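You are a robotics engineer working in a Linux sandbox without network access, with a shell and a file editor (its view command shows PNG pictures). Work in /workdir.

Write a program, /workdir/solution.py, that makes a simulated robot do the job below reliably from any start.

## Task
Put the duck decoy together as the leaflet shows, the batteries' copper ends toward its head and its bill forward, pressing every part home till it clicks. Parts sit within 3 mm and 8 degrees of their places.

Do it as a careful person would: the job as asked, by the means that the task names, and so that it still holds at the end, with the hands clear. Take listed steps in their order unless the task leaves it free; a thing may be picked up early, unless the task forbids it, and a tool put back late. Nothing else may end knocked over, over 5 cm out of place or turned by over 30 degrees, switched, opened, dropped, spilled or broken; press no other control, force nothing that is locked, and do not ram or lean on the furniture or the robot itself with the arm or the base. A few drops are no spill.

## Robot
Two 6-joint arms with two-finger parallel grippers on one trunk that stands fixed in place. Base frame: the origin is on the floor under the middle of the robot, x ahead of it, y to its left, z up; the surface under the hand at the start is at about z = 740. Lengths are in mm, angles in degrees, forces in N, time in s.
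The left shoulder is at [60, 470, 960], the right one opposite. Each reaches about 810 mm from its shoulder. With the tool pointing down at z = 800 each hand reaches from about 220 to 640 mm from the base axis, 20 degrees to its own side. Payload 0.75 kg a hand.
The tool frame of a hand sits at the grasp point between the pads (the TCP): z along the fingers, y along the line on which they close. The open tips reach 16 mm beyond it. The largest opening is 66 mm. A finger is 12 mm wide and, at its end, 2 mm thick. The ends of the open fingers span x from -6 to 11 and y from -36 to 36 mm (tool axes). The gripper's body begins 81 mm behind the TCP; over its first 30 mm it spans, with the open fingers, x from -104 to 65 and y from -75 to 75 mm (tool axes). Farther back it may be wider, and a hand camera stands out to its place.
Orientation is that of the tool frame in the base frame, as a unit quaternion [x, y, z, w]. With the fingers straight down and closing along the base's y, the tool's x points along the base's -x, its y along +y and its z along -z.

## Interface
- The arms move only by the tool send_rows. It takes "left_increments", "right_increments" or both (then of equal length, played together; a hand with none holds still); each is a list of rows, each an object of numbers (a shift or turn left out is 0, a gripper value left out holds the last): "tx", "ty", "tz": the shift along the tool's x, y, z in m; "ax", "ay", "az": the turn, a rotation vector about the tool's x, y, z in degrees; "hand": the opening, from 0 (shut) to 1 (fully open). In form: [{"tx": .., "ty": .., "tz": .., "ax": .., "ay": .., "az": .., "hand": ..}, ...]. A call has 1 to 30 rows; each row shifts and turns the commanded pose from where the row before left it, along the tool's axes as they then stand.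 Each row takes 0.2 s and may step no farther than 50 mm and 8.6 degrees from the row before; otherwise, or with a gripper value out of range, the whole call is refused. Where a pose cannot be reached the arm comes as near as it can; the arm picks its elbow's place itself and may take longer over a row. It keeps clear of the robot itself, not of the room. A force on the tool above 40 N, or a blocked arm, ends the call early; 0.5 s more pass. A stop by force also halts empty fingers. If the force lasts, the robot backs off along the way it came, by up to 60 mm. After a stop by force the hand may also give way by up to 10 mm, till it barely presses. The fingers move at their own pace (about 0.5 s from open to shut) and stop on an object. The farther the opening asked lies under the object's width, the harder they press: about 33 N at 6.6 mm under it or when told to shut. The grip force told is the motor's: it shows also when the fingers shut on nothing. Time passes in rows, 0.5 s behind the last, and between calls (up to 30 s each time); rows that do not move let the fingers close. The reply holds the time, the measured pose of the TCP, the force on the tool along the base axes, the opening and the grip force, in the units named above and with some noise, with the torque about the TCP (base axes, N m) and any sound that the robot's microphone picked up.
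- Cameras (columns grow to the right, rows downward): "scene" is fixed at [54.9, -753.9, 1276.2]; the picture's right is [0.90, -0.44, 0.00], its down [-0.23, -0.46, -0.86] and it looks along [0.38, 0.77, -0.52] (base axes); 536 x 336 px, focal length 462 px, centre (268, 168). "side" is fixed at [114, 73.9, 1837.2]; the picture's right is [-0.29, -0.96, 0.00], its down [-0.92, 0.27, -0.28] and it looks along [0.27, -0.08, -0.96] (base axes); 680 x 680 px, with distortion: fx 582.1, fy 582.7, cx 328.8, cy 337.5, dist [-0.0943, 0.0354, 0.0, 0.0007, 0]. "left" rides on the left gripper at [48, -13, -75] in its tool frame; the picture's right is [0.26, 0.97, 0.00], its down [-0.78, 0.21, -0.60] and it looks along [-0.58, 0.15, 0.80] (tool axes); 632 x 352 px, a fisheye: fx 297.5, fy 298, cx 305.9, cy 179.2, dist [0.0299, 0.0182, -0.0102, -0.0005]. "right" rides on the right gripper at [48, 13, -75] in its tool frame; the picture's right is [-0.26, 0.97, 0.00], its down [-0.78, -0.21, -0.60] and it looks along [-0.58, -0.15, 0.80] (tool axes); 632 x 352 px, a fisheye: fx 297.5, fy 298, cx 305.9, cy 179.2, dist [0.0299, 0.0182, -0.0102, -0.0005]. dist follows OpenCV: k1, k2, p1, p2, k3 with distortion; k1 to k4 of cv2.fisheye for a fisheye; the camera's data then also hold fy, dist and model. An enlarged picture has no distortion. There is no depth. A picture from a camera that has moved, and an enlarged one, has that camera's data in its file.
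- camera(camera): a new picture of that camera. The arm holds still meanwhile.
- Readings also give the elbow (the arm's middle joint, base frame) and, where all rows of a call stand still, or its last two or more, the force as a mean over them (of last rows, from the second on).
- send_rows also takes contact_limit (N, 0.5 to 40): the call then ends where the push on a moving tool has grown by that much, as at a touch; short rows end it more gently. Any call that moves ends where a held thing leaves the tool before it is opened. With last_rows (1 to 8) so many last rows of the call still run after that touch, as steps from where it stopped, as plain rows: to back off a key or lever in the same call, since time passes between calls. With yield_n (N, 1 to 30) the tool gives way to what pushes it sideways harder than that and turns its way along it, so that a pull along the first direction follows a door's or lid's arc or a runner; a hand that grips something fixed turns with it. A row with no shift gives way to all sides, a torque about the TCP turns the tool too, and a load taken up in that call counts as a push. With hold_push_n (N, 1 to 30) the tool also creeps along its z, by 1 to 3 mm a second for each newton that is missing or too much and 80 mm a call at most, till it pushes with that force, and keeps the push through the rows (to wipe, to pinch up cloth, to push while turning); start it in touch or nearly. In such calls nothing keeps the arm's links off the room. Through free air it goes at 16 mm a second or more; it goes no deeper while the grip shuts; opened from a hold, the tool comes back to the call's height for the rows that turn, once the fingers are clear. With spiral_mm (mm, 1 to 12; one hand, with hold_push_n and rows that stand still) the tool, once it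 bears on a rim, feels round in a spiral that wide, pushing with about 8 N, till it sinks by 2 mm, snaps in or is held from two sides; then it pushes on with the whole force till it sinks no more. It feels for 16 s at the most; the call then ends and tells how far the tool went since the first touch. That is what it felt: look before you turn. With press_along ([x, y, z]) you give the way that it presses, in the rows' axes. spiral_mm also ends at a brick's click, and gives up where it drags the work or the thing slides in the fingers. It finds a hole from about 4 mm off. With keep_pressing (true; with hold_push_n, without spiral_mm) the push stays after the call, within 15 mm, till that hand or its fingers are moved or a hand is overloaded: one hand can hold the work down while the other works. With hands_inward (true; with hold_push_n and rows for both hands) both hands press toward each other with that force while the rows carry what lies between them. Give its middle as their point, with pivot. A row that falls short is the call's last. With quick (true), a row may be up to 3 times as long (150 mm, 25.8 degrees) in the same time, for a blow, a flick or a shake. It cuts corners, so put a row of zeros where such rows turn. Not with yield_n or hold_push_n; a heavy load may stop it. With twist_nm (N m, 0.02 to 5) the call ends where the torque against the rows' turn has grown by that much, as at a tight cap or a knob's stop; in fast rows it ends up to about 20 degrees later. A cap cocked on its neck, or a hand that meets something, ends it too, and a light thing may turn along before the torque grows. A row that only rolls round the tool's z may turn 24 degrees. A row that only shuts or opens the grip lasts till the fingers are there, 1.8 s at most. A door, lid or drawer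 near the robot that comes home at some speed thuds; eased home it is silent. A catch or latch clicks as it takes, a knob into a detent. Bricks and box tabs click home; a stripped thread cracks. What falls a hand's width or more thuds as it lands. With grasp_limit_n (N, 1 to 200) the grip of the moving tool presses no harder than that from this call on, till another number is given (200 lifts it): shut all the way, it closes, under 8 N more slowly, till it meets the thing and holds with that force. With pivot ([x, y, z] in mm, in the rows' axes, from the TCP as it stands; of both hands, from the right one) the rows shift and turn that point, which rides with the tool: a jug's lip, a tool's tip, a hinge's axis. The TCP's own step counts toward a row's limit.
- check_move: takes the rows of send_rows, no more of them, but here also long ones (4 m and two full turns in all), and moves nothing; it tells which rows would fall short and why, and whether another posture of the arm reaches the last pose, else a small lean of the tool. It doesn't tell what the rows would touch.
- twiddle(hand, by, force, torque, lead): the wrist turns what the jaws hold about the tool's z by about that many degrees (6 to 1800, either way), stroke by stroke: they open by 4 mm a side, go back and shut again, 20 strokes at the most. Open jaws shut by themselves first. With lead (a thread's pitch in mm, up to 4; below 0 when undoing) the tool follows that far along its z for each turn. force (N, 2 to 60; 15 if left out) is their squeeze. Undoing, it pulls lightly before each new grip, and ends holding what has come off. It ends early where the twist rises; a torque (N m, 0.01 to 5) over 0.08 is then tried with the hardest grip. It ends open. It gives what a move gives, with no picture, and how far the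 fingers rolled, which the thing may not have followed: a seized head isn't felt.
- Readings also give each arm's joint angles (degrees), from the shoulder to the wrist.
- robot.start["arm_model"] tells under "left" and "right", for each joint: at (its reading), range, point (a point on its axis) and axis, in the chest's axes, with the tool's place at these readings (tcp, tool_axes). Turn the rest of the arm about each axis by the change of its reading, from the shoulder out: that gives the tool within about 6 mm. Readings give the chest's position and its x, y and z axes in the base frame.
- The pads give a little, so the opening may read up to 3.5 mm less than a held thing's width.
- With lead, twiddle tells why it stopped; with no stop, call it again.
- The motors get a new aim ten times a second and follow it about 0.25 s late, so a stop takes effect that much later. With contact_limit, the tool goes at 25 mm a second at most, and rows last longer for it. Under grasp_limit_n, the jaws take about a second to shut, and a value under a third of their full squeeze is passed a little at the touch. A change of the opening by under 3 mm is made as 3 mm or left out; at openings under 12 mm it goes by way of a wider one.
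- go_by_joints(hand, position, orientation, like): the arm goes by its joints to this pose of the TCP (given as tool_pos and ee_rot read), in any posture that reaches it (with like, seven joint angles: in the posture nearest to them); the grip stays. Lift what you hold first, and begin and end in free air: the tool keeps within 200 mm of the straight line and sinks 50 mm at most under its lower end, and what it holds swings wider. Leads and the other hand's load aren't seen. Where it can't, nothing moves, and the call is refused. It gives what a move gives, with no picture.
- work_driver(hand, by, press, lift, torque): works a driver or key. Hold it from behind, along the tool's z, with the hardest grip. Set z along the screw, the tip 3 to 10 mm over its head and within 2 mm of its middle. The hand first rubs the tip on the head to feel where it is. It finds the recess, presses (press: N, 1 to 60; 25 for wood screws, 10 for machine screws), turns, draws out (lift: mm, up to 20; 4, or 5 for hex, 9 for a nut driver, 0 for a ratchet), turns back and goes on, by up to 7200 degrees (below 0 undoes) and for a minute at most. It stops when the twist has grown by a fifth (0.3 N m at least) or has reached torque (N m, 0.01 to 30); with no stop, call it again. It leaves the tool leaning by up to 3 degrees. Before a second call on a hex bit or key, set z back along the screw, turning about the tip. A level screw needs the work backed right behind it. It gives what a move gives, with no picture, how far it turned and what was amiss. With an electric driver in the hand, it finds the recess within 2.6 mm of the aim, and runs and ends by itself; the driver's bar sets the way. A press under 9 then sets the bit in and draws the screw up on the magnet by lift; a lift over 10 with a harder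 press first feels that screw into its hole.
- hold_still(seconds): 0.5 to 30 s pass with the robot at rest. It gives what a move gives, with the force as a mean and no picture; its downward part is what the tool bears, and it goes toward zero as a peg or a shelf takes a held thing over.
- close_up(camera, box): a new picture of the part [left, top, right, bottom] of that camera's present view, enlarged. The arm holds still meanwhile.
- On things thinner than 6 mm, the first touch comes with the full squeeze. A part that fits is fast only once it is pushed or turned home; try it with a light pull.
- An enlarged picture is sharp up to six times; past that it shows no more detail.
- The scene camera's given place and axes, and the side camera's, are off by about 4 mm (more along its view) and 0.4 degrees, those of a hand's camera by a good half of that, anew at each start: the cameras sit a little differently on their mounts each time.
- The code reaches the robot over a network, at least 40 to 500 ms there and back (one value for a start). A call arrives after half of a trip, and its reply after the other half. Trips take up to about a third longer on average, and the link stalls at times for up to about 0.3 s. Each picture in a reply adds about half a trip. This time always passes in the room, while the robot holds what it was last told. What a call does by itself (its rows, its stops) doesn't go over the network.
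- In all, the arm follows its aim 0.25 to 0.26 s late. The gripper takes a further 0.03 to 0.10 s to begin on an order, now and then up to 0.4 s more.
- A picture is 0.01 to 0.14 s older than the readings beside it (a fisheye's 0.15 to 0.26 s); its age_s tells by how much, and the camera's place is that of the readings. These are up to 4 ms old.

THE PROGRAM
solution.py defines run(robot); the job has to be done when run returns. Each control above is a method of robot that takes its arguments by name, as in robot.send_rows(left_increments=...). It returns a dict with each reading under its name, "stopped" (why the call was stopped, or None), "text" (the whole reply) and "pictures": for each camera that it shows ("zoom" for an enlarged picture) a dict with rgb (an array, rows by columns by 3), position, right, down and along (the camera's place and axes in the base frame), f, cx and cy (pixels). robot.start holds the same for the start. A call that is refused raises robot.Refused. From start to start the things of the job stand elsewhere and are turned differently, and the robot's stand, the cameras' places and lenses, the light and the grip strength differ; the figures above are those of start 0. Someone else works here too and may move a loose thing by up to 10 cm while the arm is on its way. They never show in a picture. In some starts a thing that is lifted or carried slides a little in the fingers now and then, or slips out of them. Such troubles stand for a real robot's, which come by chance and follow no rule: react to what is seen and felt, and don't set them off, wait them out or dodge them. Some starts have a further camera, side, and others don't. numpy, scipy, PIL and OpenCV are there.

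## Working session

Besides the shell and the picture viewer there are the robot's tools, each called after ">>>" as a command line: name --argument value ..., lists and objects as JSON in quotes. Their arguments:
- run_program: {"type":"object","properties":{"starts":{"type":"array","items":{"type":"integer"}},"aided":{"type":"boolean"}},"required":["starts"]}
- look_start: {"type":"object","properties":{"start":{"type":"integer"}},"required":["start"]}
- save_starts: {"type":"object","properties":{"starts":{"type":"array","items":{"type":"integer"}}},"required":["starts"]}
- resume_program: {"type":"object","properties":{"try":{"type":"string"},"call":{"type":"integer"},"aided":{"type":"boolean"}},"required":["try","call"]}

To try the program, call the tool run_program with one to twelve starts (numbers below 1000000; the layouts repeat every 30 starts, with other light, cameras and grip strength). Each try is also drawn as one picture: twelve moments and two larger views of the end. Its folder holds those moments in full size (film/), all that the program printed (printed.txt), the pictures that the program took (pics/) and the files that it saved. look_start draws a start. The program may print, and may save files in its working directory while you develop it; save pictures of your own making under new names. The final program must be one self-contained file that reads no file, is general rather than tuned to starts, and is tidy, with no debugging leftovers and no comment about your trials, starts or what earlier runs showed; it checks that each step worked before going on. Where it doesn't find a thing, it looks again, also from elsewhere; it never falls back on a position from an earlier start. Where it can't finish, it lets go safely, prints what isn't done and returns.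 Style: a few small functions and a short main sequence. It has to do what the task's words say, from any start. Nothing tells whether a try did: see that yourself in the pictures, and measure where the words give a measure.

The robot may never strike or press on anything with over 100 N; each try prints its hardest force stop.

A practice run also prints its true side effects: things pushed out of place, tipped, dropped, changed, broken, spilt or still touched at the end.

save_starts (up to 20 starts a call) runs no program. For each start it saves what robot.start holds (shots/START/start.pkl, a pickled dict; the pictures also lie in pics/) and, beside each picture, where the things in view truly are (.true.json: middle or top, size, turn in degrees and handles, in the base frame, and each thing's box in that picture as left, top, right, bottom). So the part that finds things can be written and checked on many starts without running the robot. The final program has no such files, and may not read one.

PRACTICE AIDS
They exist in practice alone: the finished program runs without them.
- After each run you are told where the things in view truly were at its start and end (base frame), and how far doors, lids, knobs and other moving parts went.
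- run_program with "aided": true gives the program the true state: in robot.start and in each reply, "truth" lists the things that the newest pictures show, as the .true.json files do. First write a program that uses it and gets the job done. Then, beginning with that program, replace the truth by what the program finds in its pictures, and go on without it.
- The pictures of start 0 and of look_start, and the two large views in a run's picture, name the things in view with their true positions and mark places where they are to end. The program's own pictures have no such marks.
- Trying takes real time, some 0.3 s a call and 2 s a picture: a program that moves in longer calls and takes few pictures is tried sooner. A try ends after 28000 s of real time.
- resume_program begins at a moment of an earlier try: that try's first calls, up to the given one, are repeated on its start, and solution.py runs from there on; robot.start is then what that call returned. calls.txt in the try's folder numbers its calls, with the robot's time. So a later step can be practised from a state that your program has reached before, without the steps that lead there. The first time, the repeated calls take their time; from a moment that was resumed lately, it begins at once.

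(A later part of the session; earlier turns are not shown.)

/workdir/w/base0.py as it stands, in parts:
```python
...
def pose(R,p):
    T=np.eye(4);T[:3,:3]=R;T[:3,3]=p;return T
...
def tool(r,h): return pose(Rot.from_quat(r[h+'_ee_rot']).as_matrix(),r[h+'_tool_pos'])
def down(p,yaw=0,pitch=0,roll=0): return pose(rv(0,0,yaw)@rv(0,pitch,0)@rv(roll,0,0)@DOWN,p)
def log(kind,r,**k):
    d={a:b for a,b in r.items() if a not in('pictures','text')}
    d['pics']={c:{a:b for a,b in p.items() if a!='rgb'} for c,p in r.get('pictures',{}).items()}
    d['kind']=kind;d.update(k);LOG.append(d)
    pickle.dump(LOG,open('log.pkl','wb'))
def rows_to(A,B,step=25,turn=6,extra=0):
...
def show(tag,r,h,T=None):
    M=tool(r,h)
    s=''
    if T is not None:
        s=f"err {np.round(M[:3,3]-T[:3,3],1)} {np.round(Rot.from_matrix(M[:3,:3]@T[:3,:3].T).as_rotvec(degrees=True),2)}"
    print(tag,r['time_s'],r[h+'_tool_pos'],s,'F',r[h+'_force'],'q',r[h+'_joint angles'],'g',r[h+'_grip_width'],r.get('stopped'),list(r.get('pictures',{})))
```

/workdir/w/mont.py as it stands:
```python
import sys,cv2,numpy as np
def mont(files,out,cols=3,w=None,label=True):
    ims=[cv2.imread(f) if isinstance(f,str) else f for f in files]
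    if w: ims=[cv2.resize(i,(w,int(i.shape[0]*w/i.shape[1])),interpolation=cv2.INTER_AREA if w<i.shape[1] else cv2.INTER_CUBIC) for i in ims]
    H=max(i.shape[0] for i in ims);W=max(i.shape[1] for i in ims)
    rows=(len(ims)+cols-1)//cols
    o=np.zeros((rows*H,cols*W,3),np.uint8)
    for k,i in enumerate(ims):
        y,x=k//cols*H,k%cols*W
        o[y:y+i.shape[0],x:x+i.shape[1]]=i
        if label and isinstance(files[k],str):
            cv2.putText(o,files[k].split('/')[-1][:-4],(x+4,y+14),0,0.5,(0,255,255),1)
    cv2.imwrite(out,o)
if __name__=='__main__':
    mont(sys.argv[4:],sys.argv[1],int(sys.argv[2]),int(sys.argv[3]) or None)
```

>>> run_program --starts '[4]'

```text
start 4: the program ran to its end; ended at 26 s after 34 calls; force stops 0; side effects: none; picture: runs/005_start4/film.png
truly, at the start (base frame, mm): decoy battery middle [404.0, -386.0, 753.0], turned -72.0 degrees; decoy battery middle [658.0, -395.0, 753.0], turned 173.0 degrees; remote receiver middle [459.0, 99.0, 747.0], turned -11.0 degrees; battery hatch middle [442.0, 298.0, 752.0], turned 59.0 degrees; duck head middle [506.0, -373.0, 756.0], turned 133.0 degrees; decoy wing middle [316.0, 190.0, 759.0], turned 0.0 degrees; decoy wing middle [316.0, -300.0, 759.0], turned 180.0 degrees; scrap tray middle [423.0, 583.0, 755.0], turned -90.0 degrees; brown fuse middle [323.0, -665.0, 762.0], turned 0.0 degrees; yellow fuse middle [363.0, -665.0, 762.0], turned 0.0 degrees; green fuse middle [403.0, -665.0, 762.0], turned 0.0 degrees; orange fuse middle [443.0, -665.0, 762.0], turned 0.0 degrees; chipped propeller middle [688.0, 515.0, 757.0], turned -90.0 degrees; red fuse middle [483.0, -665.0, 762.0], turned 0.0 degrees; white fuse middle [523.0, -665.0, 762.0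], turned 0.0 degrees; blue fuse middle [563.0, -665.0, 762.0], turned 0.0 degrees
truly, at the end (base frame, mm): decoy battery middle [404.0, -386.0, 753.0], turned -72.0 degrees; decoy battery middle [658.0, -395.0, 753.0], turned 173.0 degrees; remote receiver middle [459.0, 99.0, 747.0], turned -11.0 degrees; battery hatch middle [442.0, 298.0, 752.0], turned 59.0 degrees; duck head middle [506.0, -373.0, 756.0], turned 133.0 degrees; decoy wing middle [316.0, 190.0, 759.0], turned 0.0 degrees; decoy wing middle [316.0, -300.0, 759.0], turned 180.0 degrees; duck decoy leaflet middle [703.0, 9.0, 873.0], turned -85.0 degrees; scrap tray middle [423.0, 583.0, 755.0], turned -90.0 degrees; chipped propeller middle [688.0, 515.0, 757.0], turned -90.0 degrees
, 106.7, 47.0] g 65.9 None []
go 16.5 [448.7, -52.6, 939.9] err [ -1.3  -1.6 -20.1] [-1.72  1.03 -0.11] F [4.0, 4.1, 0.5] q [47.2, 57.6, 0.0, 19.0, -0.3, 105.4, 47.1] g 65.9 None []
go 17.4 [447.4, -53.9, 937.2] err [ -2.6  -0.9 -22.8] [-1.95  1.26 -0.11] F [4.1, 5.2, 0.9] q [47.2, 56.5, 0.0, 21.8, -0.3, 104.0, 47.1] g 65.9 None []
go 18.1 [447.4, -55.8, 937.9] err [ -2.6  -0.8 -22.1] [-1.95  1.26 -0.11] F [5.4, 6.2, 0.9] q [47.0, 55.3, 0.0, 24.1, -0.3, 103.0, 47.0] g 65.9 None []
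go 18.9 [447.3, -56.0, 942.3] err [ -2.7  -1.  -19.7] [-1.83  1.26 -0.11] F [-1.2, -3.3, -1.3] q [47.0, 55.0, 0.0, 23.7, -0.3, 103.4, 47.0] g 65.9 None []
go 19.7 [447.5, -55.8, 950.2] err [ -2.5  -0.8 -13.8] [-1.26  0.8  -0.11] F [0.3, 0.2, -0.2] q [47.0, 54.9, 0.0, 22.3, -0.3, 104.2, 47.0] g 65.9 None []
go 20.5 [447.1, -56.3, 952.3] err [ -2.9  -1.3 -13.7] [-1.26  0.8  -0.11] F [-2.7, -2.9, -1.5] q [47.0, 54.8, 0.0, 22.2, -0.3, 104.5, 47.0] g 65.9 None []
go 21.3 [447.4, -56.1, 953.4] err [ -2.6  -1.1 -10.6] [-1.26  0.69 -0.11] F [-1.6, -0.3, -0.8] q [47.0, 54.8, 0.0, 22.0, -0.3, 104.6, 47.0] g 65.9 None []
go 22.1 [448.2, -55.5, 949.0] err [ -1.8  -0.5 -13. ] [-1.26  0.69 -0.11] F [3.4, 3.4, 1.3] q [47.0, 55.0, 0.0, 22.4, -0.3, 104.0, 47.0] g 65.9 None []
go 22.8 [447.7, -55.8, 939.4] err [ -2.3  -0.8 -20.6] [-1.83  1.15 -0.11] F [5.7, 5.3, 1.0] q [47.0, 55.1, 0.0, 24.1, -0.3, 103.0, 47.0] g 65.9 None []
go 23.6 [448.0, -55.7, 937.4] err [ -2.   -0.7 -20.6] [-1.83  1.15 -0.11] F [6.2, 5.0, 0.7] q [47.0, 55.1, 0.0, 24.4, -0.3, 102.7, 47.0] g 65.9 None []
go 24.3 [448.0, -55.7, 932.9] err [ -2.   -0.7 -23.1] [-1.83  1.26 -0.11] F [5.9, 5.6, 1.1] q [47.0, 55.2, 0.0, 25.2, -0.3, 102.0, 47.0] g 65.9 None []
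go 25.5 [446.0, -58.2, 877.0] err [ -4.   -3.2 -23. ] [-1.95  1.37 -0.11] F [6.4, 6.3, 0.3] q [47.0, 52.2, 0.0, 41.7, -0.3, 88.5, 47.0] g 65.9 None []
0.50 times; it has an f, cx and cy of its own {'zoom': {'position': array([400.1, -43.6, 951.9]), 'right': array([ 0.2566,  0.9657, -0.0388]), 'down': array([ 0.7879, -0.1858,  0.587 ]), 'along': array([ 0.5597, -0.1812, -0.8086]), 'f': 147.3, 'cx': 315.8, 'cy': 315.8, 'age_s': 0.229}}
{'stopped': None, 'text': 'right hand would fall short: row 1 (row 1: the arm is stretched; short by 367.0 mm and 0.0 degrees; no clear posture reaches the last pose from here)', 'right hand would fall short': 'row 1 (row 1: the arm is stretched; short by 367.0 mm and 0.0 degrees; no clear posture reaches the last pose from here)', 'pictures': {}}
```

```bash
cd /workdir; cut -c1-330 runs/005_start4/printed.txt | head -120; ls runs/005_start4/pics; ls
```

```text
go 2.2 [398.9, -255.5, 999.4] err [-1.1 -5.5 -0.6] [-0.11  0.11 -0.11] F [-4.3, -1.6, -1.9] q [32.3, 8.9, 0.0, 90.3, 0.0, 80.9, 32.4] g 65.9 None []
time_s: 2.2
left_tool_pos: [395.8, 470.1, 1036.8]
left_ee_rot: [0.0, 1.0, -0.001, -0.004]
left_force: [-0.1, 0.3, 0.3]
left_torque: [-0.01, 0.08, 0.01]
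left_grip_width: 65.9
left_grip_force: 0.0
left_joint angles: [-0.1, -4.0, 0.0, 99.1, 0.1, 85.3, -0.2]
left_elbow: [98.0, 469.9, 1263.0]
right_tool_pos: [398.9, -255.5, 999.4]
right_ee_rot: [0.001, 1.0, -0.001, -0.001]
right_force: [-4.3, -1.6, -1.9]
right_torque: [0.0, -0.05, 0.02]
right_grip_width: 65.9
right_grip_force: 0.0
right_joint angles: [32.3, 8.9, 0.0, 90.3, 0.0, 80.9, 32.4]
right_elbow: [149.0, -414.1, 1246.8]
right joints allow a turn about the tool's z of: [140.0, -200.0]
chest position: [0.0, 0.1, 960.1]
chest axes: [[1.0, 0.0, 0.0], [0.0, 1.0, 0.0], [0.0, 0.0, 1.0]]
zero 3.0 [399.6, -254.8, 999.3] err [-0.4 -4.8 -0.7] [-0.11  0.11 -0.11] F [-4.3, -2.4, -2.0] q [32.4, 9.1, 0.0, 90.1, 0.0, 80.9, 32.4] g 65.9 None []
zero 3.7 [399.7, -254.7, 999.4] err [-0.3 -4.7 -0.6] [ 0.    0.   -0.11] F [-3.5, -1.9, -1.5] q [32.4, 9.1, 0.0, 90.0, 0.0, 80.9, 32.4] g 65.9 None []
zero 4.5 [399.9, -254.6, 999.6] err [-0.1 -4.6 -0.4] [ 0.    0.   -0.11] F [-3.2, -2.7, -1.6] q [32.4, 9.1, 0.0, 90.0, 0.0, 80.9, 32.4] g 65.9 None []
still 6.1 [400.1, -254.3, 999.8] err [ 0.1 -4.3 -0.2] [ 0.    0.   -0.11] F [-3.0, -1.1, -1.6] q [32.4, 9.1, 0.0, 89.9, 0.0, 81.0, 32.4] g 65.9 None []
time_s: 6.1
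left_tool_pos: [395.8, 470.1, 1036.6]
left_ee_rot: [0.0, 1.0, -0.001, -0.004]
left_force: [0.4, 0.4, 0.7]
left_mean force: [0.57, -0.01, 0.61]
left_torque: [0.01, 0.06, -0.04]
left_grip_width: 65.9
left_grip_force: 0.1
left_joint angles: [-0.1, -4.0, 0.0, 99.2, 0.1, 85.3, -0.2]
left_elbow: [98.0, 469.9, 1263.0]
right_tool_pos: [400.1, -254.3, 999.8]
right_ee_rot: [0.001, 1.0, 0.0, 0.0]
right_force: [-3.0, -1.1, -1.6]
right_mean force: [-2.65, -1.94, -1.14]
right_torque: [0.03, -0.02, 0.02]
right_grip_width: 65.9
right_grip_force: 0.1
right_joint angles: [32.4, 9.1, 0.0, 89.9, 0.0, 81.0, 32.4]
right_elbow: [149.9, -412.9, 1246.9]
chest position: [0.0, 0.1, 960.1]
chest axes: [[1.0, 0.0, 0.0], [0.0, 1.0, 0.0], [0.0, 0.0, 1.0]]
go 8.4 [451.6, -56.9, 959.9] err [ 1.6 -1.9 -0.1] [-0.34  0.23 -0.11] F [-4.2, -3.9, -1.1] q [46.6, 55.5, 0.0, 19.3, 0.0, 105.6, 46.6] g 65.9 None []
taken
1.52 times; it has an f, cx and cy of its own {'zoom': {'position': array([ 404.2,  -43.9, 1031.7]), 'right': array([ 0.257 ,  0.9664, -0.0129]), 'down': array([ 0.7792, -0.1993,  0.5942]), 'along': array([ 0.5717, -0.1628, -0.8042]), 'f': 452.9, 'cx': 294.3, 'cy': 471.5, 'age_s': 0.215}}
go 9.6 [452.7, -55.8, 955.7] err [ 0.7 -0.8 -4.3] [-0.57  0.11 -0.11] F [-2.2, -1.1, -0.1] q [46.6, 56.9, 0.0, 17.2, -0.3, 106.4, 46.6] g 65.9 None []
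go 10.4 [453.1, -55.3, 958.4] err [-0.9 -0.3 -1.6] [-0.34 -0.11 -0.11] F [-2.2, -2.9, -0.9] q [46.6, 57.6, 0.0, 15.5, -0.3, 107.2, 46.6] g 65.9 None []
go 11.1 [453.1, -55.3, 958.4] err [-2.9 -0.3 -1.6] [-0.34 -0.11 -0.11] F [-1.9, -1.9, 0.0] q [46.6, 57.6, 0.0, 15.4, -0.3, 107.2, 46.6] g 65.9 None []
go 11.9 [452.0, -56.7, 937.5] err [ -2.   -1.7 -22.5] [-1.95  1.37 -0.11] F [5.0, 4.2, 0.7] q [46.6, 57.7, 0.0, 19.2, -0.3, 105.4, 46.6] g 65.9 None []
go 12.7 [451.0, -57.6, 936.7] err [ -1.   -2.6 -23.3] [-1.95  1.26 -0.11] F [5.1, 5.5, 1.4] q [46.6, 56.2, 0.0, 22.5, -0.3, 103.7, 46.6] g 65.9 None []
go 13.4 [449.9, -57.6, 937.2] err [ -0.1  -2.6 -22.8] [-1.95  1.37 -0.11] F [5.4, 6.3, 1.1] q [46.7, 55.6, 0.0, 23.7, -0.3, 103.2, 46.7] g 65.9 None []
go 14.2 [448.6, -56.2, 938.8] err [ -1.4  -3.2 -21.2] [-1.83  1.26 -0.11] F [-1.1, -1.6, -2.4] q [46.9, 55.4, 0.0, 23.7, -0.3, 103.1, 46.9] g 65.9 None []
go 14.9 [449.1, -54.2, 957.8] err [-0.9 -3.2 -2.2] [-0.46  0.   -0.11] F [-5.0, -4.4, -0.8] q [47.0, 55.0, 0.0, 20.6, -0.3, 104.7, 47.0] g 65.9 None []
go 15.7 [449.5, -52.1, 957.6] err [-0.5 -3.1 -2.4] [-0.34 -0.11 -0.11] F [-2.9, -2.5, -1.4] q [47.1, 57.2, 0.0, 16.4, -0.3, 106.7, 47.0] g 65.9 None []
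go 16.5 [448.7, -52.6, 939.9] err [ -1.3  -1.6 -20.1] [-1.72  1.03 -0.11] F [4.0, 4.1, 0.5] q [47.2, 57.6, 0.0, 19.0, -0.3, 105.4, 47.1] g 65.9 None []
go 17.4 [447.4, -53.9, 937.2] err [ -2.6  -0.9 -22.8] [-1.95  1.26 -0.11] F [4.1, 5.2, 0.9] q [47.2, 56.5, 0.0, 21.8, -0.3, 104.0, 47.1] g 65.9 None []
go 18.1 [447.4, -55.8, 937.9] err [ -2.6  -0.8 -22.1] [-1.95  1.26 -0.11] F [5.4, 6.2, 0.9] q [47.0, 55.3, 0.0, 24.1, -0.3, 103.0, 47.0] g 65.9 None []
go 18.9 [447.3, -56.0, 942.3] err [ -2.7  -1.  -19.7] [-1.83  1.26 -0.11] F [-1.2, -3.3, -1.3] q [47.0, 55.0, 0.0, 23.7, -0.3, 103.4, 47.0] g 65.9 None []
go 19.7 [447.5, -55.8, 950.2] err [ -2.5  -0.8 -13.8] [-1.26  0.8  -0.11] F [0.3, 0.2, -0.2] q [47.0, 54.9, 0.0, 22.3, -0.3, 104.2, 47.0] g 65.9 None []
go 20.5 [447.1, -56.3, 952.3] err [ -2.9  -1.3 -13.7] [-1.26  0.8  -0.11] F [-2.7, -2.9, -1.5] q [47.0, 54.8, 0.0, 22.2, -0.3, 104.5, 47.0] g 65.9 None []
go 21.3 [447.4, -56.1, 953.4] err [ -2.6  -1.1 -10.6] [-1.26  0.69 -0.11] F [-1.6, -0.3, -0.8] q [47.0, 54.8, 0.0, 22.0, -0.3, 104.6, 47.0] g 65.9 None []
go 22.1 [448.2, -55.5, 949.0] err [ -1.8  -0.5 -13. ] [-1.26  0.69 -0.11] F [3.4, 3.4, 1.3] q [47.0, 55.0, 0.0, 22.4, -0.3, 104.0, 47.0] g 65.9 None []
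go 22.8 [447.7, -55.8, 939.4] err [ -2.3  -0.8 -20.6] [-1.83  1.15 -0.11] F [5.7, 5.3, 1.0] q [47.0, 55.1, 0.0, 24.1, -0.3, 103.0, 47.0] g 65.9 None []
go 23.6 [448.0, -55.7, 937.4] err [ -2.   -0.7 -20.6] [-1.83  1.15 -0.11] F [6.2, 5.0, 0.7] q [47.0, 55.1, 0.0, 24.4, -0.3, 102.7, 47.0] g 65.9 None []
go 24.3 [448.0, -55.7, 932.9] err [ -2.   -0.7 -23.1] [-1.83  1.26 -0.11] F [5.9, 5.6, 1.1] q [47.0, 55.2, 0.0, 25.2, -0.3, 102.0, 47.0] g 65.9 None []
go 25.5 [446.0, -58.2, 877.0] err [ -4.   -3.2 -23. ] [-1.95  1.37 -0.11] F [6.4, 6.3, 0.3] q [47.0, 52.2, 0.0, 41.7, -0.3, 88.5, 47.0] g 65.9 None []
0.50 times; it has an f, cx and cy of its own {'zoom': {'position': array([400.1, -43.6, 951.9]), 'right': array([ 0.2566,  0.9657, -0.0388]), 'down': array([ 0.7879, -0.1858,  0.587 ]), 'along': array([ 0.5597, -0.1812, -0.8086]), 'f': 147.3, 'cx': 315.8, 'cy': 315.8, 'age_s': 0.229}}
{'stopped': None, 'text': 'right hand would fall short: row 1 (row 1: the arm is stretched; short by 367.0 mm and 0.0 degrees; no clear posture reaches the last pose from here)', 'right hand would fall short': 'row 1 (row 1: the arm is stretched; short by 367.0 mm and 0.0 degrees; no clear posture reaches the last pose from here
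000_left.json
000_left.png
000_right.json
000_right.png
000_scene.json
000_scene.png
000_side.json
000_side.png
008_right.json
008_right.png
009_zoom.json
009_zoom.png
034_right.json
034_right.png
035_zoom.json
035_zoom.png
036_zoom.json
036_zoom.png
037_zoom.json
037_zoom.png
pics
runs
shots
solution.py
start0
w
```

```bash
cd /workdir; ls runs/005_start4; python3 w/mont.py w/a.png 3 0 runs/005_start4/pics/{008_right,009_zoom,034_right,035_zoom,036_zoom,037_zoom}.png
```

```text
calls.txt
film
film.png
log.pkl
pics
printed.txt
solution.py
```

View /workdir/w/a.png

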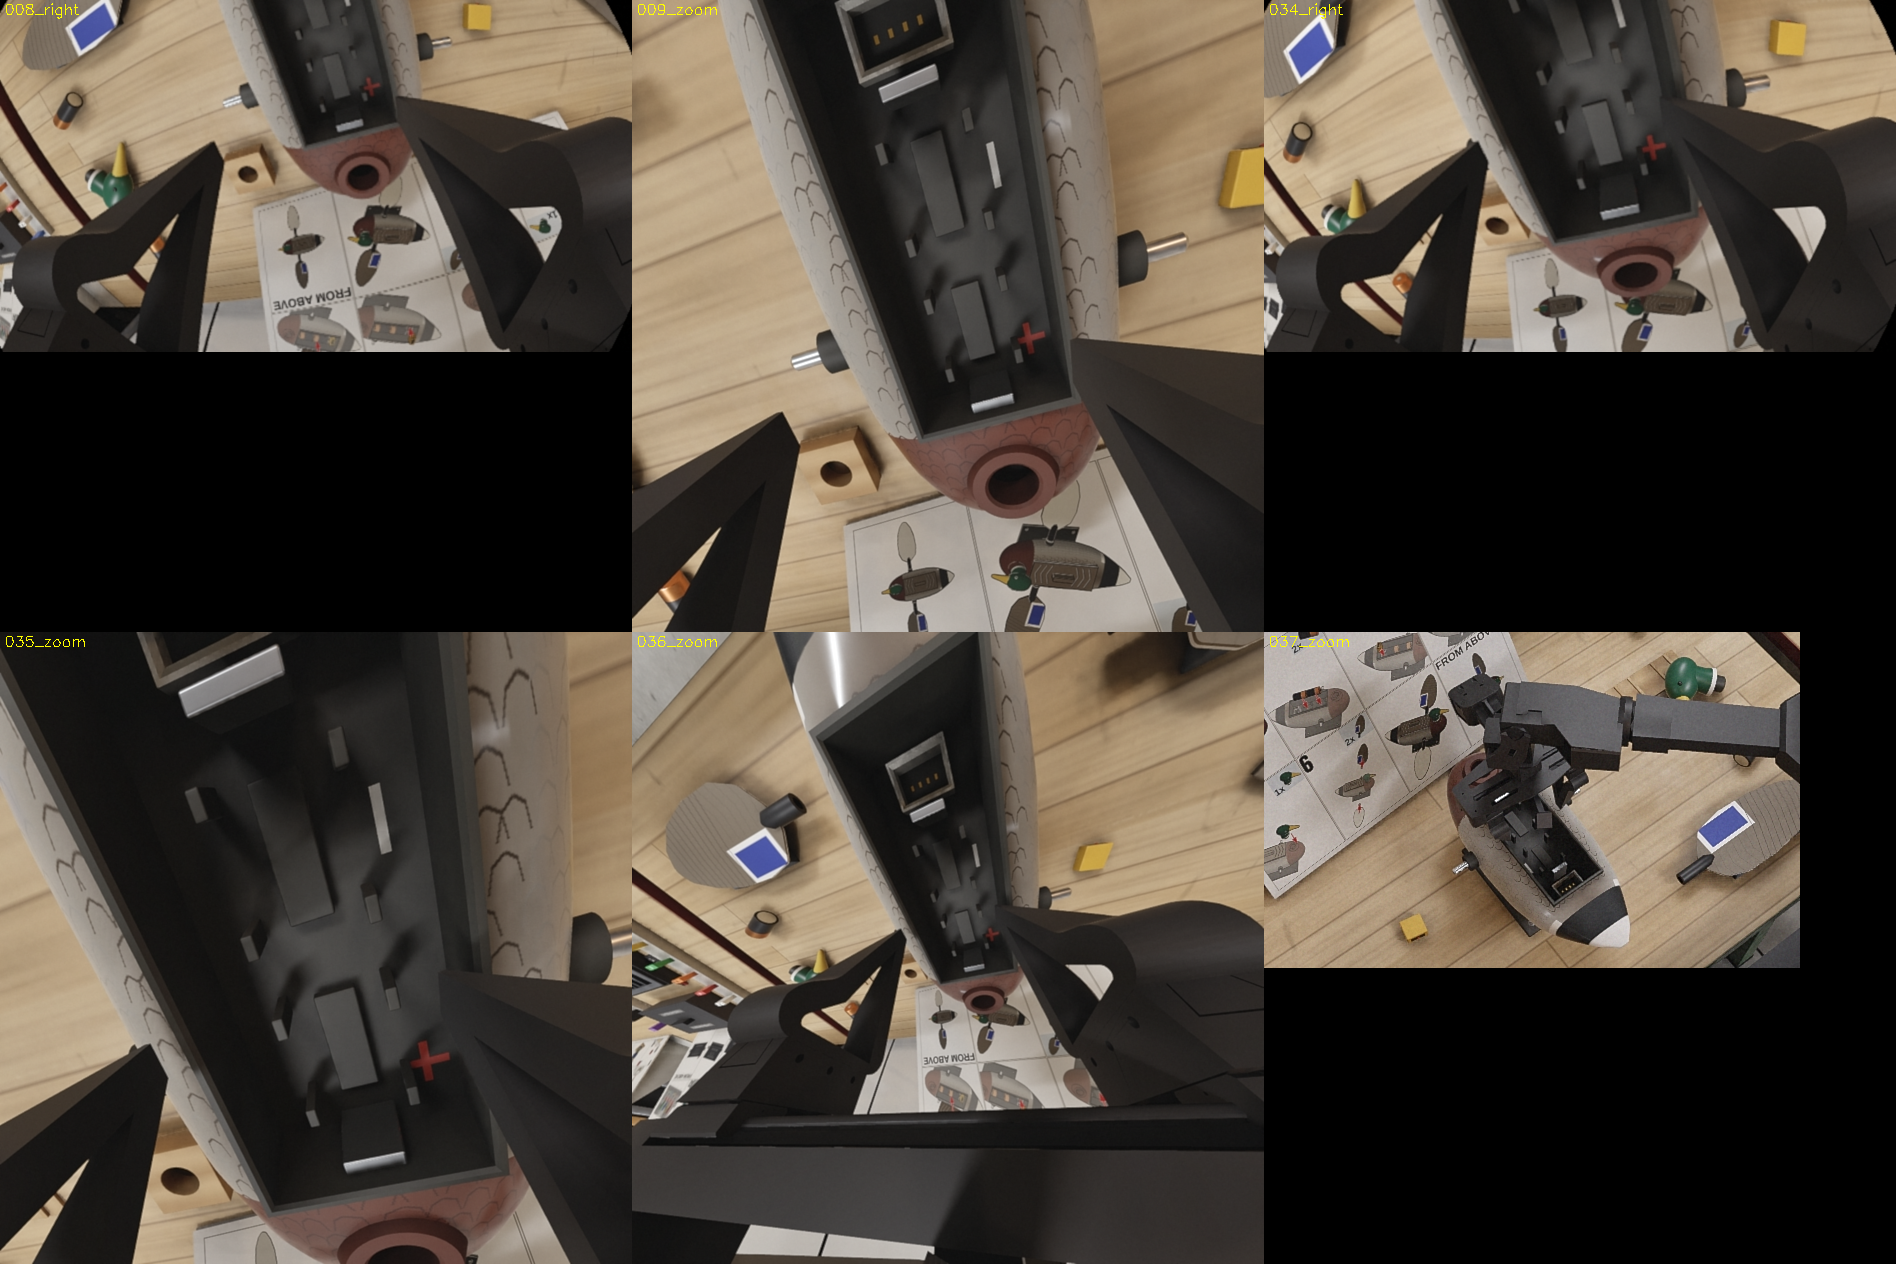

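```bash
cd /workdir; cat > w/kin0.py <<'EOF'
import numpy as np,pickle
from scipy.spatial.transform import Rotation as Rot
from scipy.optimize import least_squares
def Rz(a): a=np.radians(a);c,s=np.cos(a),np.sin(a);return np.array([[c,-s,0],[s,c,0],[0,0,1]])
def Ry(a): a=np.radians(a);c,s=np.cos(a),np.sin(a);return np.array([[c,0,s],[0,1,0],[-s,0,c]])
def fk(h,q,P=(60,300,300,200)):
    s=1 if h=='right' else -1
    R=Rz(s*q[0])@Ry(q[1]); p=np.array([60,-470*s,960.])+R@[P[0],0,P[1]]
    R=R@Ry(q[2]); p=p+R@[0,0,P[2]]
    R=R@Rz(s*q[3])@Ry(q[4])@Rz(s*q[5]); p=p+R@[0,0,P[3]]
    return R,p
if __name__=='__main__':
    D=[]
    for s in range(30):
        d=pickle.load(open(f'shots/{s}/start.pkl','rb'))
        for h in('left','right'):
            q=np.delete(d['arm_model'][h]['at'],2)
            D.append((h,q,np.array(d['arm_model'][h]['tcp'])+[0,0,960],np.array(d['arm_model'][h]['tool_axes']).T,d[h+'_tool_pos']))
    def res(P): return np.concatenate([fk(h,q,P)[1]-p for h,q,p,R,_ in D])
    r=least_squares(res,[60,300,300,200]);print(r.x,np.abs(r.fun).max())
    for h,q,p,R,tp in D[:6]:
        Rm,pm=fk(h,q,r.x);print(h,q,np.round(pm-p,2),np.round(Rot.from_matrix(Rm.T@R).as_rotvec(degrees=True),2),np.round(p-tp,2))
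    print(pickle.load(open(f'shots/0/start.pkl','rb'))['arm_model']['left']['axis'])
EOF
python3 w/kin0.py
```

```text
[ 59.56306295 299.98439492 300.04589548 199.73191762] 0.14725104875623174
left [ 6.1940e+01  2.6910e+01  5.3660e+01 -5.0000e-02  1.0011e+02  6.1750e+01] [-0.08 -0.01 -0.01] [-0.   -0.05 -0.04] [ 0.1 -0.1 -0.3]
right [ 3.7850e+01 -3.8400e+00  8.3750e+01 -4.0000e-02  1.0064e+02  3.7730e+01] [-0.01  0.01  0.04] [ 0.   -0.04  0.04] [-0.1 -0.1  0. ]
left [4.996e+01 6.200e+00 7.686e+01 2.000e-02 9.751e+01 4.988e+01] [0.02 0.01 0.03] [-0.   -0.04 -0.05] [ 0.  -0.2  0.2]
right [5.146e+01 1.449e+01 7.319e+01 6.000e-02 9.300e+01 5.130e+01] [-0.05  0.09 -0.03] [-0.   -0.05  0.05] [-0.1 -0.3  0. ]
left [ 5.973e+01  9.330e+00  7.402e+01 -5.000e-02  9.743e+01  5.949e+01] [-0.05 -0.02 -0.01] [-0.   -0.04 -0.04] [0.  0.1 0. ]
right [60.16 13.6  68.42 -0.15 98.53 60.09] [-0.05  0.03 -0.  ] [ 0.   -0.04  0.05] [-0.1  0.   0.1]
[[0.0, 0.0, -1.0], [0.8825, 0.4704, 0.0], [0.0, 0.0, 0.0], [0.8825, 0.4704, 0.0], [-0.464, 0.8706, -0.1638], [0.8824, 0.4705, 0.0009], [0.0048, -0.0109, 0.9999]]
```

```bash
cd /workdir; cat > w/kin1.py <<'EOF'
SIDE={'left':-1,'right':1}
UP=np.hypot(59.55,300); BEND=np.degrees(np.arctan2(59.55,300)); FORE=300.; HAND=199.75
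def Rz(a): a=np.radians(a);c,s=np.cos(a),np.sin(a);return np.array([[c,-s,0],[s,c,0],[0,0,1]])
def Ry(a): a=np.radians(a);c,s=np.cos(a),np.sin(a);return np.array([[c,0,s],[0,1,0],[-s,0,c]])
def fk(h,q):
    s=SIDE[h]
    R=Rz(s*q[0])@Ry(q[1]); p=np.array([60,-470*s,960.])+R@[59.55,0,300]
    R=R@Ry(q[2]); p=p+R@[0,0,FORE]
    R=R@Rz(s*q[3])@Ry(q[4])@Rz(s*q[5]); p=p+R@[0,0,HAND]
    return pose(R,p)
def ik(h,T):
    s=SIDE[h]
    w=T[:3,3]-HAND*T[:3,2]-[60,-470*s,960]
    q0=s*np.degrees(np.arctan2(w[1],w[0])); r=np.hypot(w[0],w[1]); d=np.linalg.norm(w)
    c=(d*d-UP*UP-FORE*FORE)/(2*UP*FORE)
    if abs(c)>1: return None
    e=np.arccos(c)
    q1=np.degrees(np.arctan2(r,w[2])-np.arctan2(FORE*np.sin(e),UP+FORE*np.cos(e)))-BEND
    q2=np.degrees(e)+BEND
    M=(Rz(s*q0)@Ry(q1+q2)).T@T[:3,:3]
    q4=np.degrees(np.arccos(np.clip(M[2,2],-1,1)))
    return np.array([q0,q1,q2,s*np.degrees(np.arctan2(M[1,2],M[0,2])),q4,s*np.degrees(np.arctan2(M[2,1],-M[2,0]))])
def qof(r,h): return np.delete(r[h+'_joint angles'],2)
EOF
cat w/base0.py w/kin1.py > solution.py; cat >> solution.py <<'EOF'
def run(robot):
    r=robot.start; log('start',r)
    C={h:fk(h,np.delete(r['arm_model'][h]['at'],2)) for h in SIDE}
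    def go(Ts,extra=0):
        rows={h:rows_to(C[h],T,extra=extra) for h,T in Ts.items()}
        n=max(len(v) for v in rows.values())
        rows={h:v+[{}]*(n-len(v)) for h,v in rows.items()}
        C.update(Ts)
        for i in range(0,n,30):
            r=robot.send_rows(**{h+'_increments':v[i:i+30] for h,v in rows.items()})
        log('move',r,cmd=dict(C)); return r
    for P,pitch in (([450,-200,920],0),([330,-400,900],0),([520,-150,920],-30)):
        T={'right':down(P,pitch=pitch),'left':down(np.array(P)*[1,-1,1],pitch=pitch)}
        go(T)
        q={h:ik(h,T[h]) for h in T}; print(q)
        for a in list(np.arange(0,3.1,.5))+list(np.arange(2.6,-3.1,-.4))+list(np.arange(-2.6,1.1,.4)):
            go({h:fk(h,q[h]+a) for h in T})
        for i in range(4):
            go({h:C[h] for h in T},extra=4)
EOF
```

```text
(no output)
```

>>> run_program --starts '[4,2,7]'

```text
start 4: the program ran to its end; ended at 105 s after 111 calls; force stops 0; side effects: none; picture: runs/006_start4/film.png
truly, at the start (base frame, mm): decoy battery middle [404.0, -386.0, 753.0], turned -72.0 degrees; decoy battery middle [658.0, -395.0, 753.0], turned 173.0 degrees; remote receiver middle [459.0, 99.0, 747.0], turned -11.0 degrees; battery hatch middle [442.0, 298.0, 752.0], turned 59.0 degrees; duck head middle [506.0, -373.0, 756.0], turned 133.0 degrees; decoy wing middle [316.0, 190.0, 759.0], turned 0.0 degrees; decoy wing middle [316.0, -300.0, 759.0], turned 180.0 degrees; scrap tray middle [423.0, 583.0, 755.0], turned -90.0 degrees; brown fuse middle [323.0, -665.0, 762.0], turned 0.0 degrees; yellow fuse middle [363.0, -665.0, 762.0], turned 0.0 degrees; green fuse middle [403.0, -665.0, 762.0], turned 0.0 degrees; orange fuse middle [443.0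, -665.0, 762.0], turned 0.0 degrees; chipped propeller middle [688.0, 515.0, 757.0], turned -90.0 degrees; red fuse middle [483.0, -665.0, 762.0], turned 0.0 degrees; white fuse middle [523.0, -665.0, 762.0], turned 0.0 degrees; blue fuse middle [563.0, -665.0, 762.0], turned 0.0 degrees
truly, at the end (base frame, mm): decoy battery middle [404.0, -386.0, 753.0], turned -72.0 degrees; decoy battery middle [658.0, -395.0, 753.0], turned 173.0 degrees; remote receiver middle [459.0, 99.0, 747.0], turned -11.0 degrees; battery hatch middle [442.0, 298.0, 752.0], turned 59.0 degrees; duck head middle [506.0, -373.0, 756.0], turned 133.0 degrees; decoy wing middle [316.0, 190.0, 759.0], turned 0.0 degrees; decoy wing middle [316.0, -300.0, 759.0], turned 180.0 degrees; duck decoy leaflet middle [703.0, 9.0, 873.0], turned -85.0 degrees; chipped propeller middle [688.0, 515.0, 757.0], turned -90.0 degrees
{'right': array([34.69515353, 26.24011235, 79.82237028,  0.        , 73.93751738,
       34.69515353]), 'left': array([34.69515353, 26.24011235, 79.82237028, -0.        , 73.93751738,
       34.69515353])}
{'right': array([ 14.53445508,  -5.92890194, 129.24937399,   0.        ,
        56.67952795,  14.53445508]), 'left': array([ 14.53445508,  -5.92890194, 129.24937399,  -0.        ,
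        56.67952795,  14.53445508])}
{'right': array([ 41.62366267,  29.29773848,  80.07168699, -25.60436668,
        50.22078508,  54.62583114]), 'left': array([ 41.62366267,  29.29773848,  80.07168699, -25.60436668,
        50.22078508,  54.62583114])}

start 2: the program ran to its end; ended at 109 s after 111 calls; force stops 1, the hardest at 40 N; side effects: none; picture: runs/006_start2/film.png
truly, at the start (base frame, mm): decoy battery middle [396.0, -138.0, 753.0], turned 115.0 degrees; decoy battery middle [279.0, 31.0, 753.0], turned -111.0 degrees; remote receiver middle [398.0, 250.0, 747.0], turned 11.0 degrees; battery hatch middle [643.0, 450.0, 752.0], turned 13.0 degrees; duck head middle [566.0, -150.0, 765.0], turned -95.0 degrees; decoy wing middle [316.0, 340.0, 759.0], turned 0.0 degrees; decoy wing middle [316.0, -150.0, 759.0], turned 180.0 degrees
truly, at the end (base frame, mm): decoy battery middle [396.0, -138.0, 753.0], turned 115.0 degrees; decoy battery middle [279.0, 31.0, 753.0], turned -111.0 degrees; remote receiver middle [398.0, 250.0, 747.0], turned 11.0 degrees; battery hatch middle [643.0, 450.0, 752.0], turned 13.0 degrees; duck head middle [566.0, -150.0, 765.0], turned -95.0 degrees; decoy wing middle [316.0, 340.0, 759.0], turned 0.0 degrees; decoy wing middle [316.0, -150.0, 759.0], turned 180.0 degrees; duck decoy leaflet middle [722.0, 109.0, 873.0], turned -91.0 degrees; red fuse middle [483.0, -515.0, 762.0], turned 0.0 degrees; white fuse middle [523.0, -515.0, 762.0], turned 0.0 degrees; orange fuse middle [443.0, -515.0, 762.0], turned 0.0 degrees; blue fuse middle [563.0, -515.0, 762.0], turned 0.0 degrees; green fuse middle [403.0, -515.0, 762.0], turned 0.0 degrees; yellow fuse middle [363.0, -515.0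, 762.0], turned 0.0 degrees; brown fuse middle [323.0, -515.0, 762.0], turned 0.0 degrees
{'right': array([34.69515353, 26.24011235, 79.82237028,  0.        , 73.93751738,
       34.69515353]), 'left': array([34.69515353, 26.24011235, 79.82237028, -0.        , 73.93751738,
       34.69515353])}
{'right': array([ 14.53445508,  -5.92890194, 129.24937399,   0.        ,
        56.67952795,  14.53445508]), 'left': array([ 14.53445508,  -5.92890194, 129.24937399,  -0.        ,
        56.67952795,  14.53445508])}
{'right': array([ 41.62366267,  29.29773848,  80.07168699, -25.60436668,
        50.22078508,  54.62583114]), 'left': array([ 41.62366267,  29.29773848,  80.07168699, -25.60436668,
        50.22078508,  54.62583114])}

start 7: the program ran to its end; ended at 109 s after 111 calls; force stops 0; side effects: none; picture: runs/006_start7/film.png
truly, at the start (base frame, mm): decoy battery middle [352.0, -177.0, 753.0], turned 52.0 degrees; decoy battery middle [597.0, -403.0, 753.0], turned 68.0 degrees; remote receiver middle [397.0, 303.0, 747.0], turned -10.0 degrees; battery hatch middle [411.0, 168.0, 752.0], turned -33.0 degrees; duck head middle [377.0, -336.0, 759.0], turned 21.0 degrees; decoy wing middle [266.0, 240.0, 759.0], turned 0.0 degrees; decoy wing middle [266.0, -250.0, 759.0], turned -180.0 degrees; duck decoy leaflet middle [627.0, 78.0, 873.0], turned -84.0 degrees
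truly, at the end (base frame, mm): decoy battery middle [352.0, -177.0, 753.0], turned 52.0 degrees; decoy battery middle [597.0, -403.0, 753.0], turned 68.0 degrees; remote receiver middle [397.0, 303.0, 747.0], turned -10.0 degrees; battery hatch middle [411.0, 168.0, 752.0], turned -33.0 degrees; duck head middle [377.0, -336.0, 759.0], turned 21.0 degrees; decoy wing middle [266.0, 240.0, 759.0], turned 0.0 degrees; decoy wing middle [266.0, -250.0, 759.0], turned -180.0 degrees; duck decoy leaflet middle [627.0, 78.0, 873.0], turned -84.0 degrees
{'right': array([34.69515353, 26.24011235, 79.82237028,  0.        , 73.93751738,
       34.69515353]), 'left': array([34.69515353, 26.24011235, 79.82237028, -0.        , 73.93751738,
       34.69515353])}
{'right': array([ 14.53445508,  -5.92890194, 129.24937399,   0.        ,
        56.67952795,  14.53445508]), 'left': array([ 14.53445508,  -5.92890194, 129.24937399,  -0.        ,
        56.67952795,  14.53445508])}
{'right': array([ 41.62366267,  29.29773848,  80.07168699, -25.60436668,
        50.22078508,  54.62583114]), 'left': array([ 41.62366267,  29.29773848,  80.07168699, -25.60436668,
        50.22078508,  54.62583114])}
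```

```bash
cd /workdir; cat w/base0.py w/kin1.py > w/lib0.py; python3 -c "import matplotlib" ; cat > w/plot.py <<'EOF'
import numpy as np,cv2
def plot(series,w=600,h=300,title='',xlim=None,ylim=None,dots=False):
    im=np.full((h,w,3),255,np.uint8)
    X=np.concatenate([np.asarray(s[0],float) for s in series]);Y=np.concatenate([np.asarray(s[1],float) for s in series])
    x0,x1=xlim or (X.min(),X.max());y0,y1=ylim or (Y.min(),Y.max())
    if y1==y0:y1+=1
    f=lambda x,y:(int(45+(x-x0)/(x1-x0)*(w-55)),int(h-20-(y-y0)/(y1-y0)*(h-40)))
    for t in np.linspace(0,1,5):
        y=y0+t*(y1-y0);cv2.line(im,f(x0,y),f(x1,y),(225,225,225));cv2.putText(im,'%.2f'%y,(0,f(x0,y)[1]+4),0,.38,(0,0,0))
        x=x0+t*(x1-x0);cv2.putText(im,'%.1f'%x,(f(x,y0)[0]-12,h-4),0,.38,(0,0,0))
    if y0<0<y1: cv2.line(im,f(x0,0),f(x1,0),(120,120,120))
    cols=[(255,0,0),(0,0,255),(0,150,0),(0,160,220),(200,0,200),(150,150,0),(0,0,0),(120,120,255)]
    for k,s in enumerate(series):
        P=[f(x,y) for x,y in zip(s[0],s[1])]
        if not dots:
            for a,b in zip(P,P[1:]):cv2.line(im,a,b,cols[k%8],1,cv2.LINE_AA)
        for a in P:cv2.circle(im,a,2 if dots else 1,cols[k%8],-1)
    cv2.putText(im,title,(50,13),0,.45,(0,0,0))
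    return im
EOF
cd w; python3 - <<'EOF'
from lib0 import *
from plot import plot
from mont import mont
ims=[]
Ls={s:pickle.load(open(f'../runs/006_start{s}/log.pkl','rb')) for s in(4,2,7)}
for s in Ls:
    for i,d in enumerate(Ls[s]):
        if d['stopped']: print(s,i,d['stopped'],d['left_tool_pos'],d['left_force'])
for j in range(6):
    ser=[]
    for s in (4,7):
        for h in SIDE:
            L=Ls[s][1:]
            e=[qof(d,h)[j]-ik(h,d['cmd'][h])[j] for d in L]
            ser.append((range(len(e)),e))
    ims.append(plot(ser,900,330,f'q-cmd joint {j}'))
mont(ims,'a.png',2)
EOF
```

```text
2 92 stopped in row 1 (left hand): the force on the tool passed its limit at 40 N (the readings are from after the stop); the commanded pose is now the measured one [490.8, 145.8, 878.1] [0.0, 0.2, 0.7]Traceback (most recent call last):
  File "<string>", line 1, in <module>
    import matplotlib
ModuleNotFoundError: No module named 'matplotlib'
```

View /workdir/w/a.png

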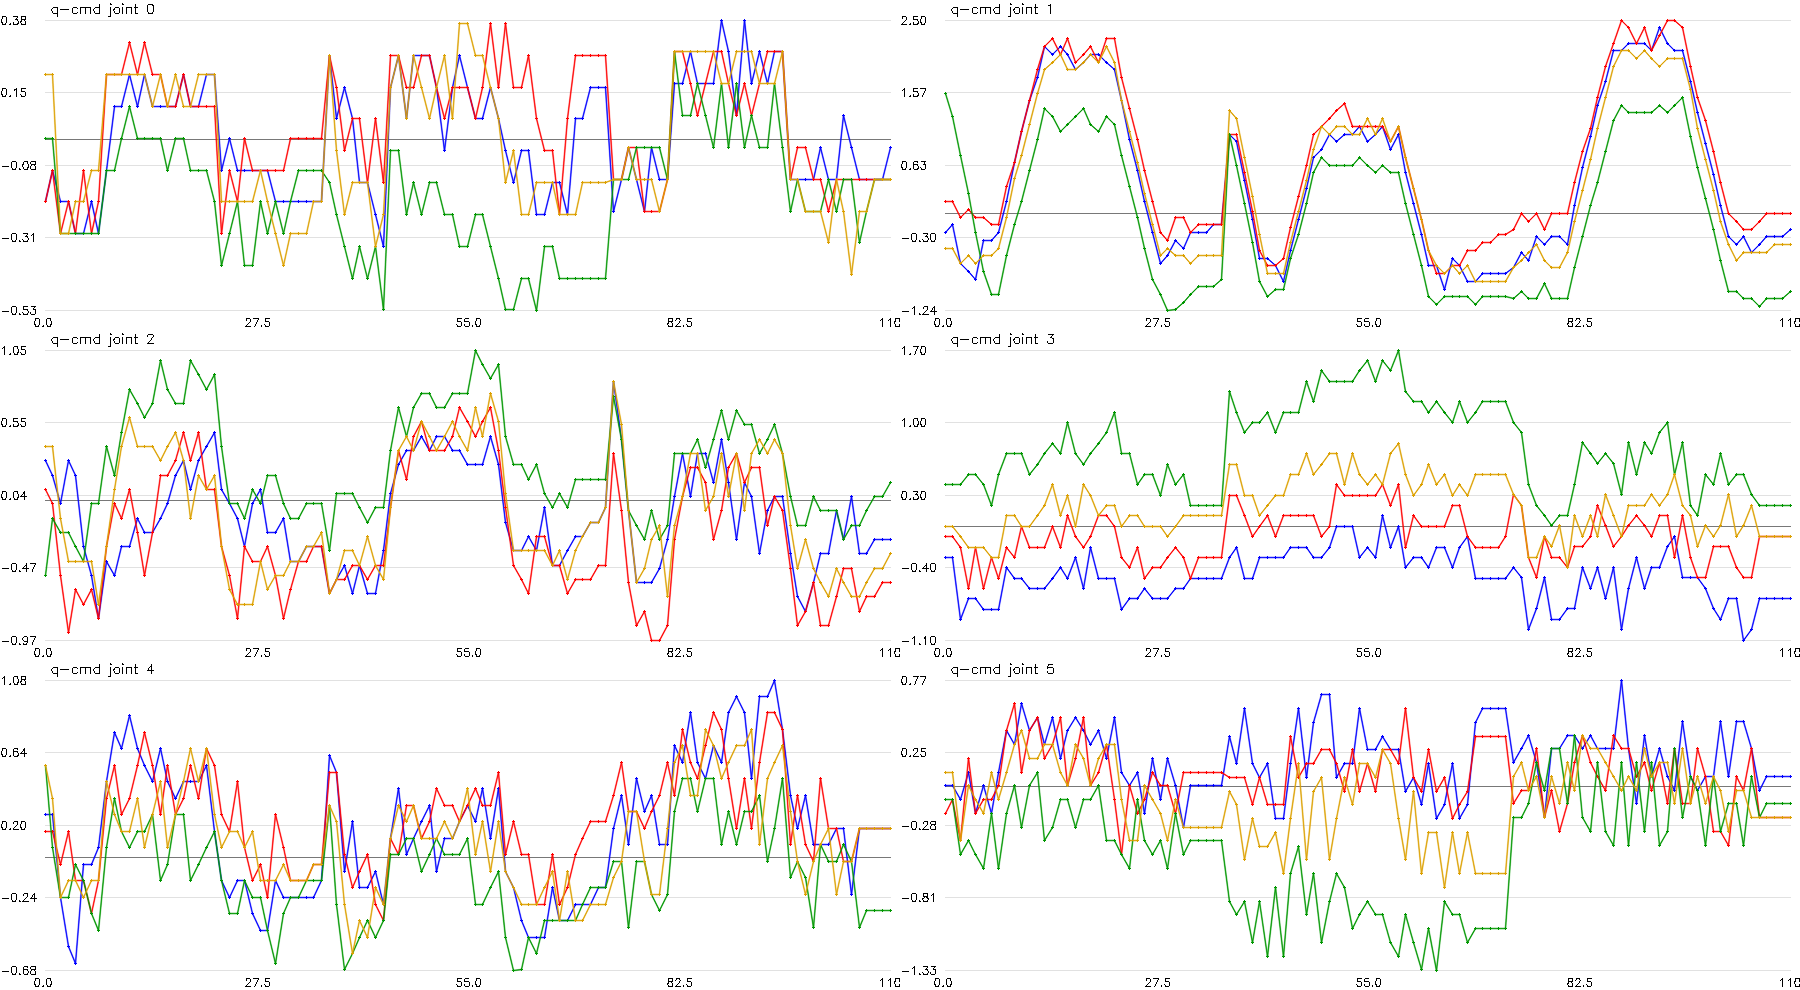

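```bash
cd /workdir; cat w/base0.py w/kin1.py > solution.py; cat >> solution.py <<'EOF'
def run(robot):
    r=robot.start; log('start',r)
    C={}
    def go(Ts,extra=0):
        rows={h:rows_to(C[h],T,extra=extra) for h,T in Ts.items()}
        n=max(len(v) for v in rows.values())
        rows={h:v+[{}]*(n-len(v)) for h,v in rows.items()}
        C.update(Ts)
        for i in range(0,n,30):
            r=robot.send_rows(**{h+'_increments':v[i:i+30] for h,v in rows.items()})
        log('move',r,cmd=dict(C)); return r
    P=[450,-200,960]
    T={'right':down(P),'left':down(np.array(P)*[1,-1,1])}
    for h in T:
        r=robot.go_by_joints(hand=h,position=T[h][:3,3].tolist(),orientation=Rot.from_matrix(T[h][:3,:3]).as_quat().tolist())
        C[h]=T[h]; show('joints',r,h,T[h])
    q={h:ik(h,T[h]) for h in T}
    k=np.array([1,2,1,1,1,1])
    for a in [-1.5,0]+list(np.arange(0.04,1.21,.04))+list(np.arange(1.16,-1.01,-.04)):
        go({h:fk(h,q[h]+a*k) for h in T})
    for i in range(6):
        r=robot.hold_still(seconds=5); log('move',r,cmd=dict(C))
EOF
```

```text
(no output)
```

>>> run_program --starts '[7]'

```text
start 7: the program ran to its end; ended at 109 s after 95 calls; force stops 0; side effects: none; picture: runs/007_start7/film.png
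truly, at the start (base frame, mm): decoy battery middle [352.0, -177.0, 753.0], turned 52.0 degrees; decoy battery middle [597.0, -403.0, 753.0], turned 68.0 degrees; remote receiver middle [397.0, 303.0, 747.0], turned -10.0 degrees; battery hatch middle [411.0, 168.0, 752.0], turned -33.0 degrees; duck head middle [377.0, -336.0, 759.0], turned 21.0 degrees; decoy wing middle [266.0, 240.0, 759.0], turned 0.0 degrees; decoy wing middle [266.0, -250.0, 759.0], turned -180.0 degrees; duck decoy leaflet middle [627.0, 78.0, 873.0], turned -84.0 degrees
truly, at the end (base frame, mm): decoy battery middle [352.0, -177.0, 753.0], turned 52.0 degrees; decoy battery middle [597.0, -403.0, 753.0], turned 68.0 degrees; remote receiver middle [397.0, 303.0, 747.0], turned -10.0 degrees; battery hatch middle [411.0, 168.0, 752.0], turned -33.0 degrees; duck head middle [377.0, -336.0, 759.0], turned 21.0 degrees; decoy wing middle [266.0, 240.0, 759.0], turned 0.0 degrees; decoy wing middle [266.0, -250.0, 759.0], turned -180.0 degrees; duck decoy leaflet middle [627.0, 78.0, 873.0], turned -84.0 degrees; chipped propeller middle [638.0, 565.0, 757.0], turned -90.0 degrees
joints 1.4 [445.2, -201.7, 954.3] err [-4.8 -1.7 -5.7] [-0.69  0.92  0.  ] F [-3.0, -2.5, -1.0] q [34.9, 24.4, 0.0, 76.1, 0.0, 80.7, 34.8] g 66.1 None []
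joints 3.1 [448.9, 199.2, 939.4] err [ -1.1  -0.8 -20.6] [ 1.37  2.18 -0.11] F [4.4, -2.8, 0.3] q [34.8, 27.1, 0.0, 74.7, 0.1, 80.9, 34.6] g 66.1 None []
```

```bash
cd /workdir/w; python3 - <<'EOF'
from lib0 import *
from plot import plot
from mont import mont
ims=[]
L=pickle.load(open(f'../runs/007_start7/log.pkl','rb'))[1:]
for j in range(6):
    ser=[]
    h='right';ser.append((range(len(L)),[ik(h,d['cmd'][h])[j] for d in L]))
    for h in SIDE:
        ser.append((range(len(L)),[qof(d,h)[j] for d in L]))
        ser.append((range(len(L)),[ik(h,tool(d,h))[j] for d in L]))
    ims.append(plot(ser,900,330,f'joint {j}'))
mont(ims,'a.png',2)
EOF
```

```text
(no output)
```

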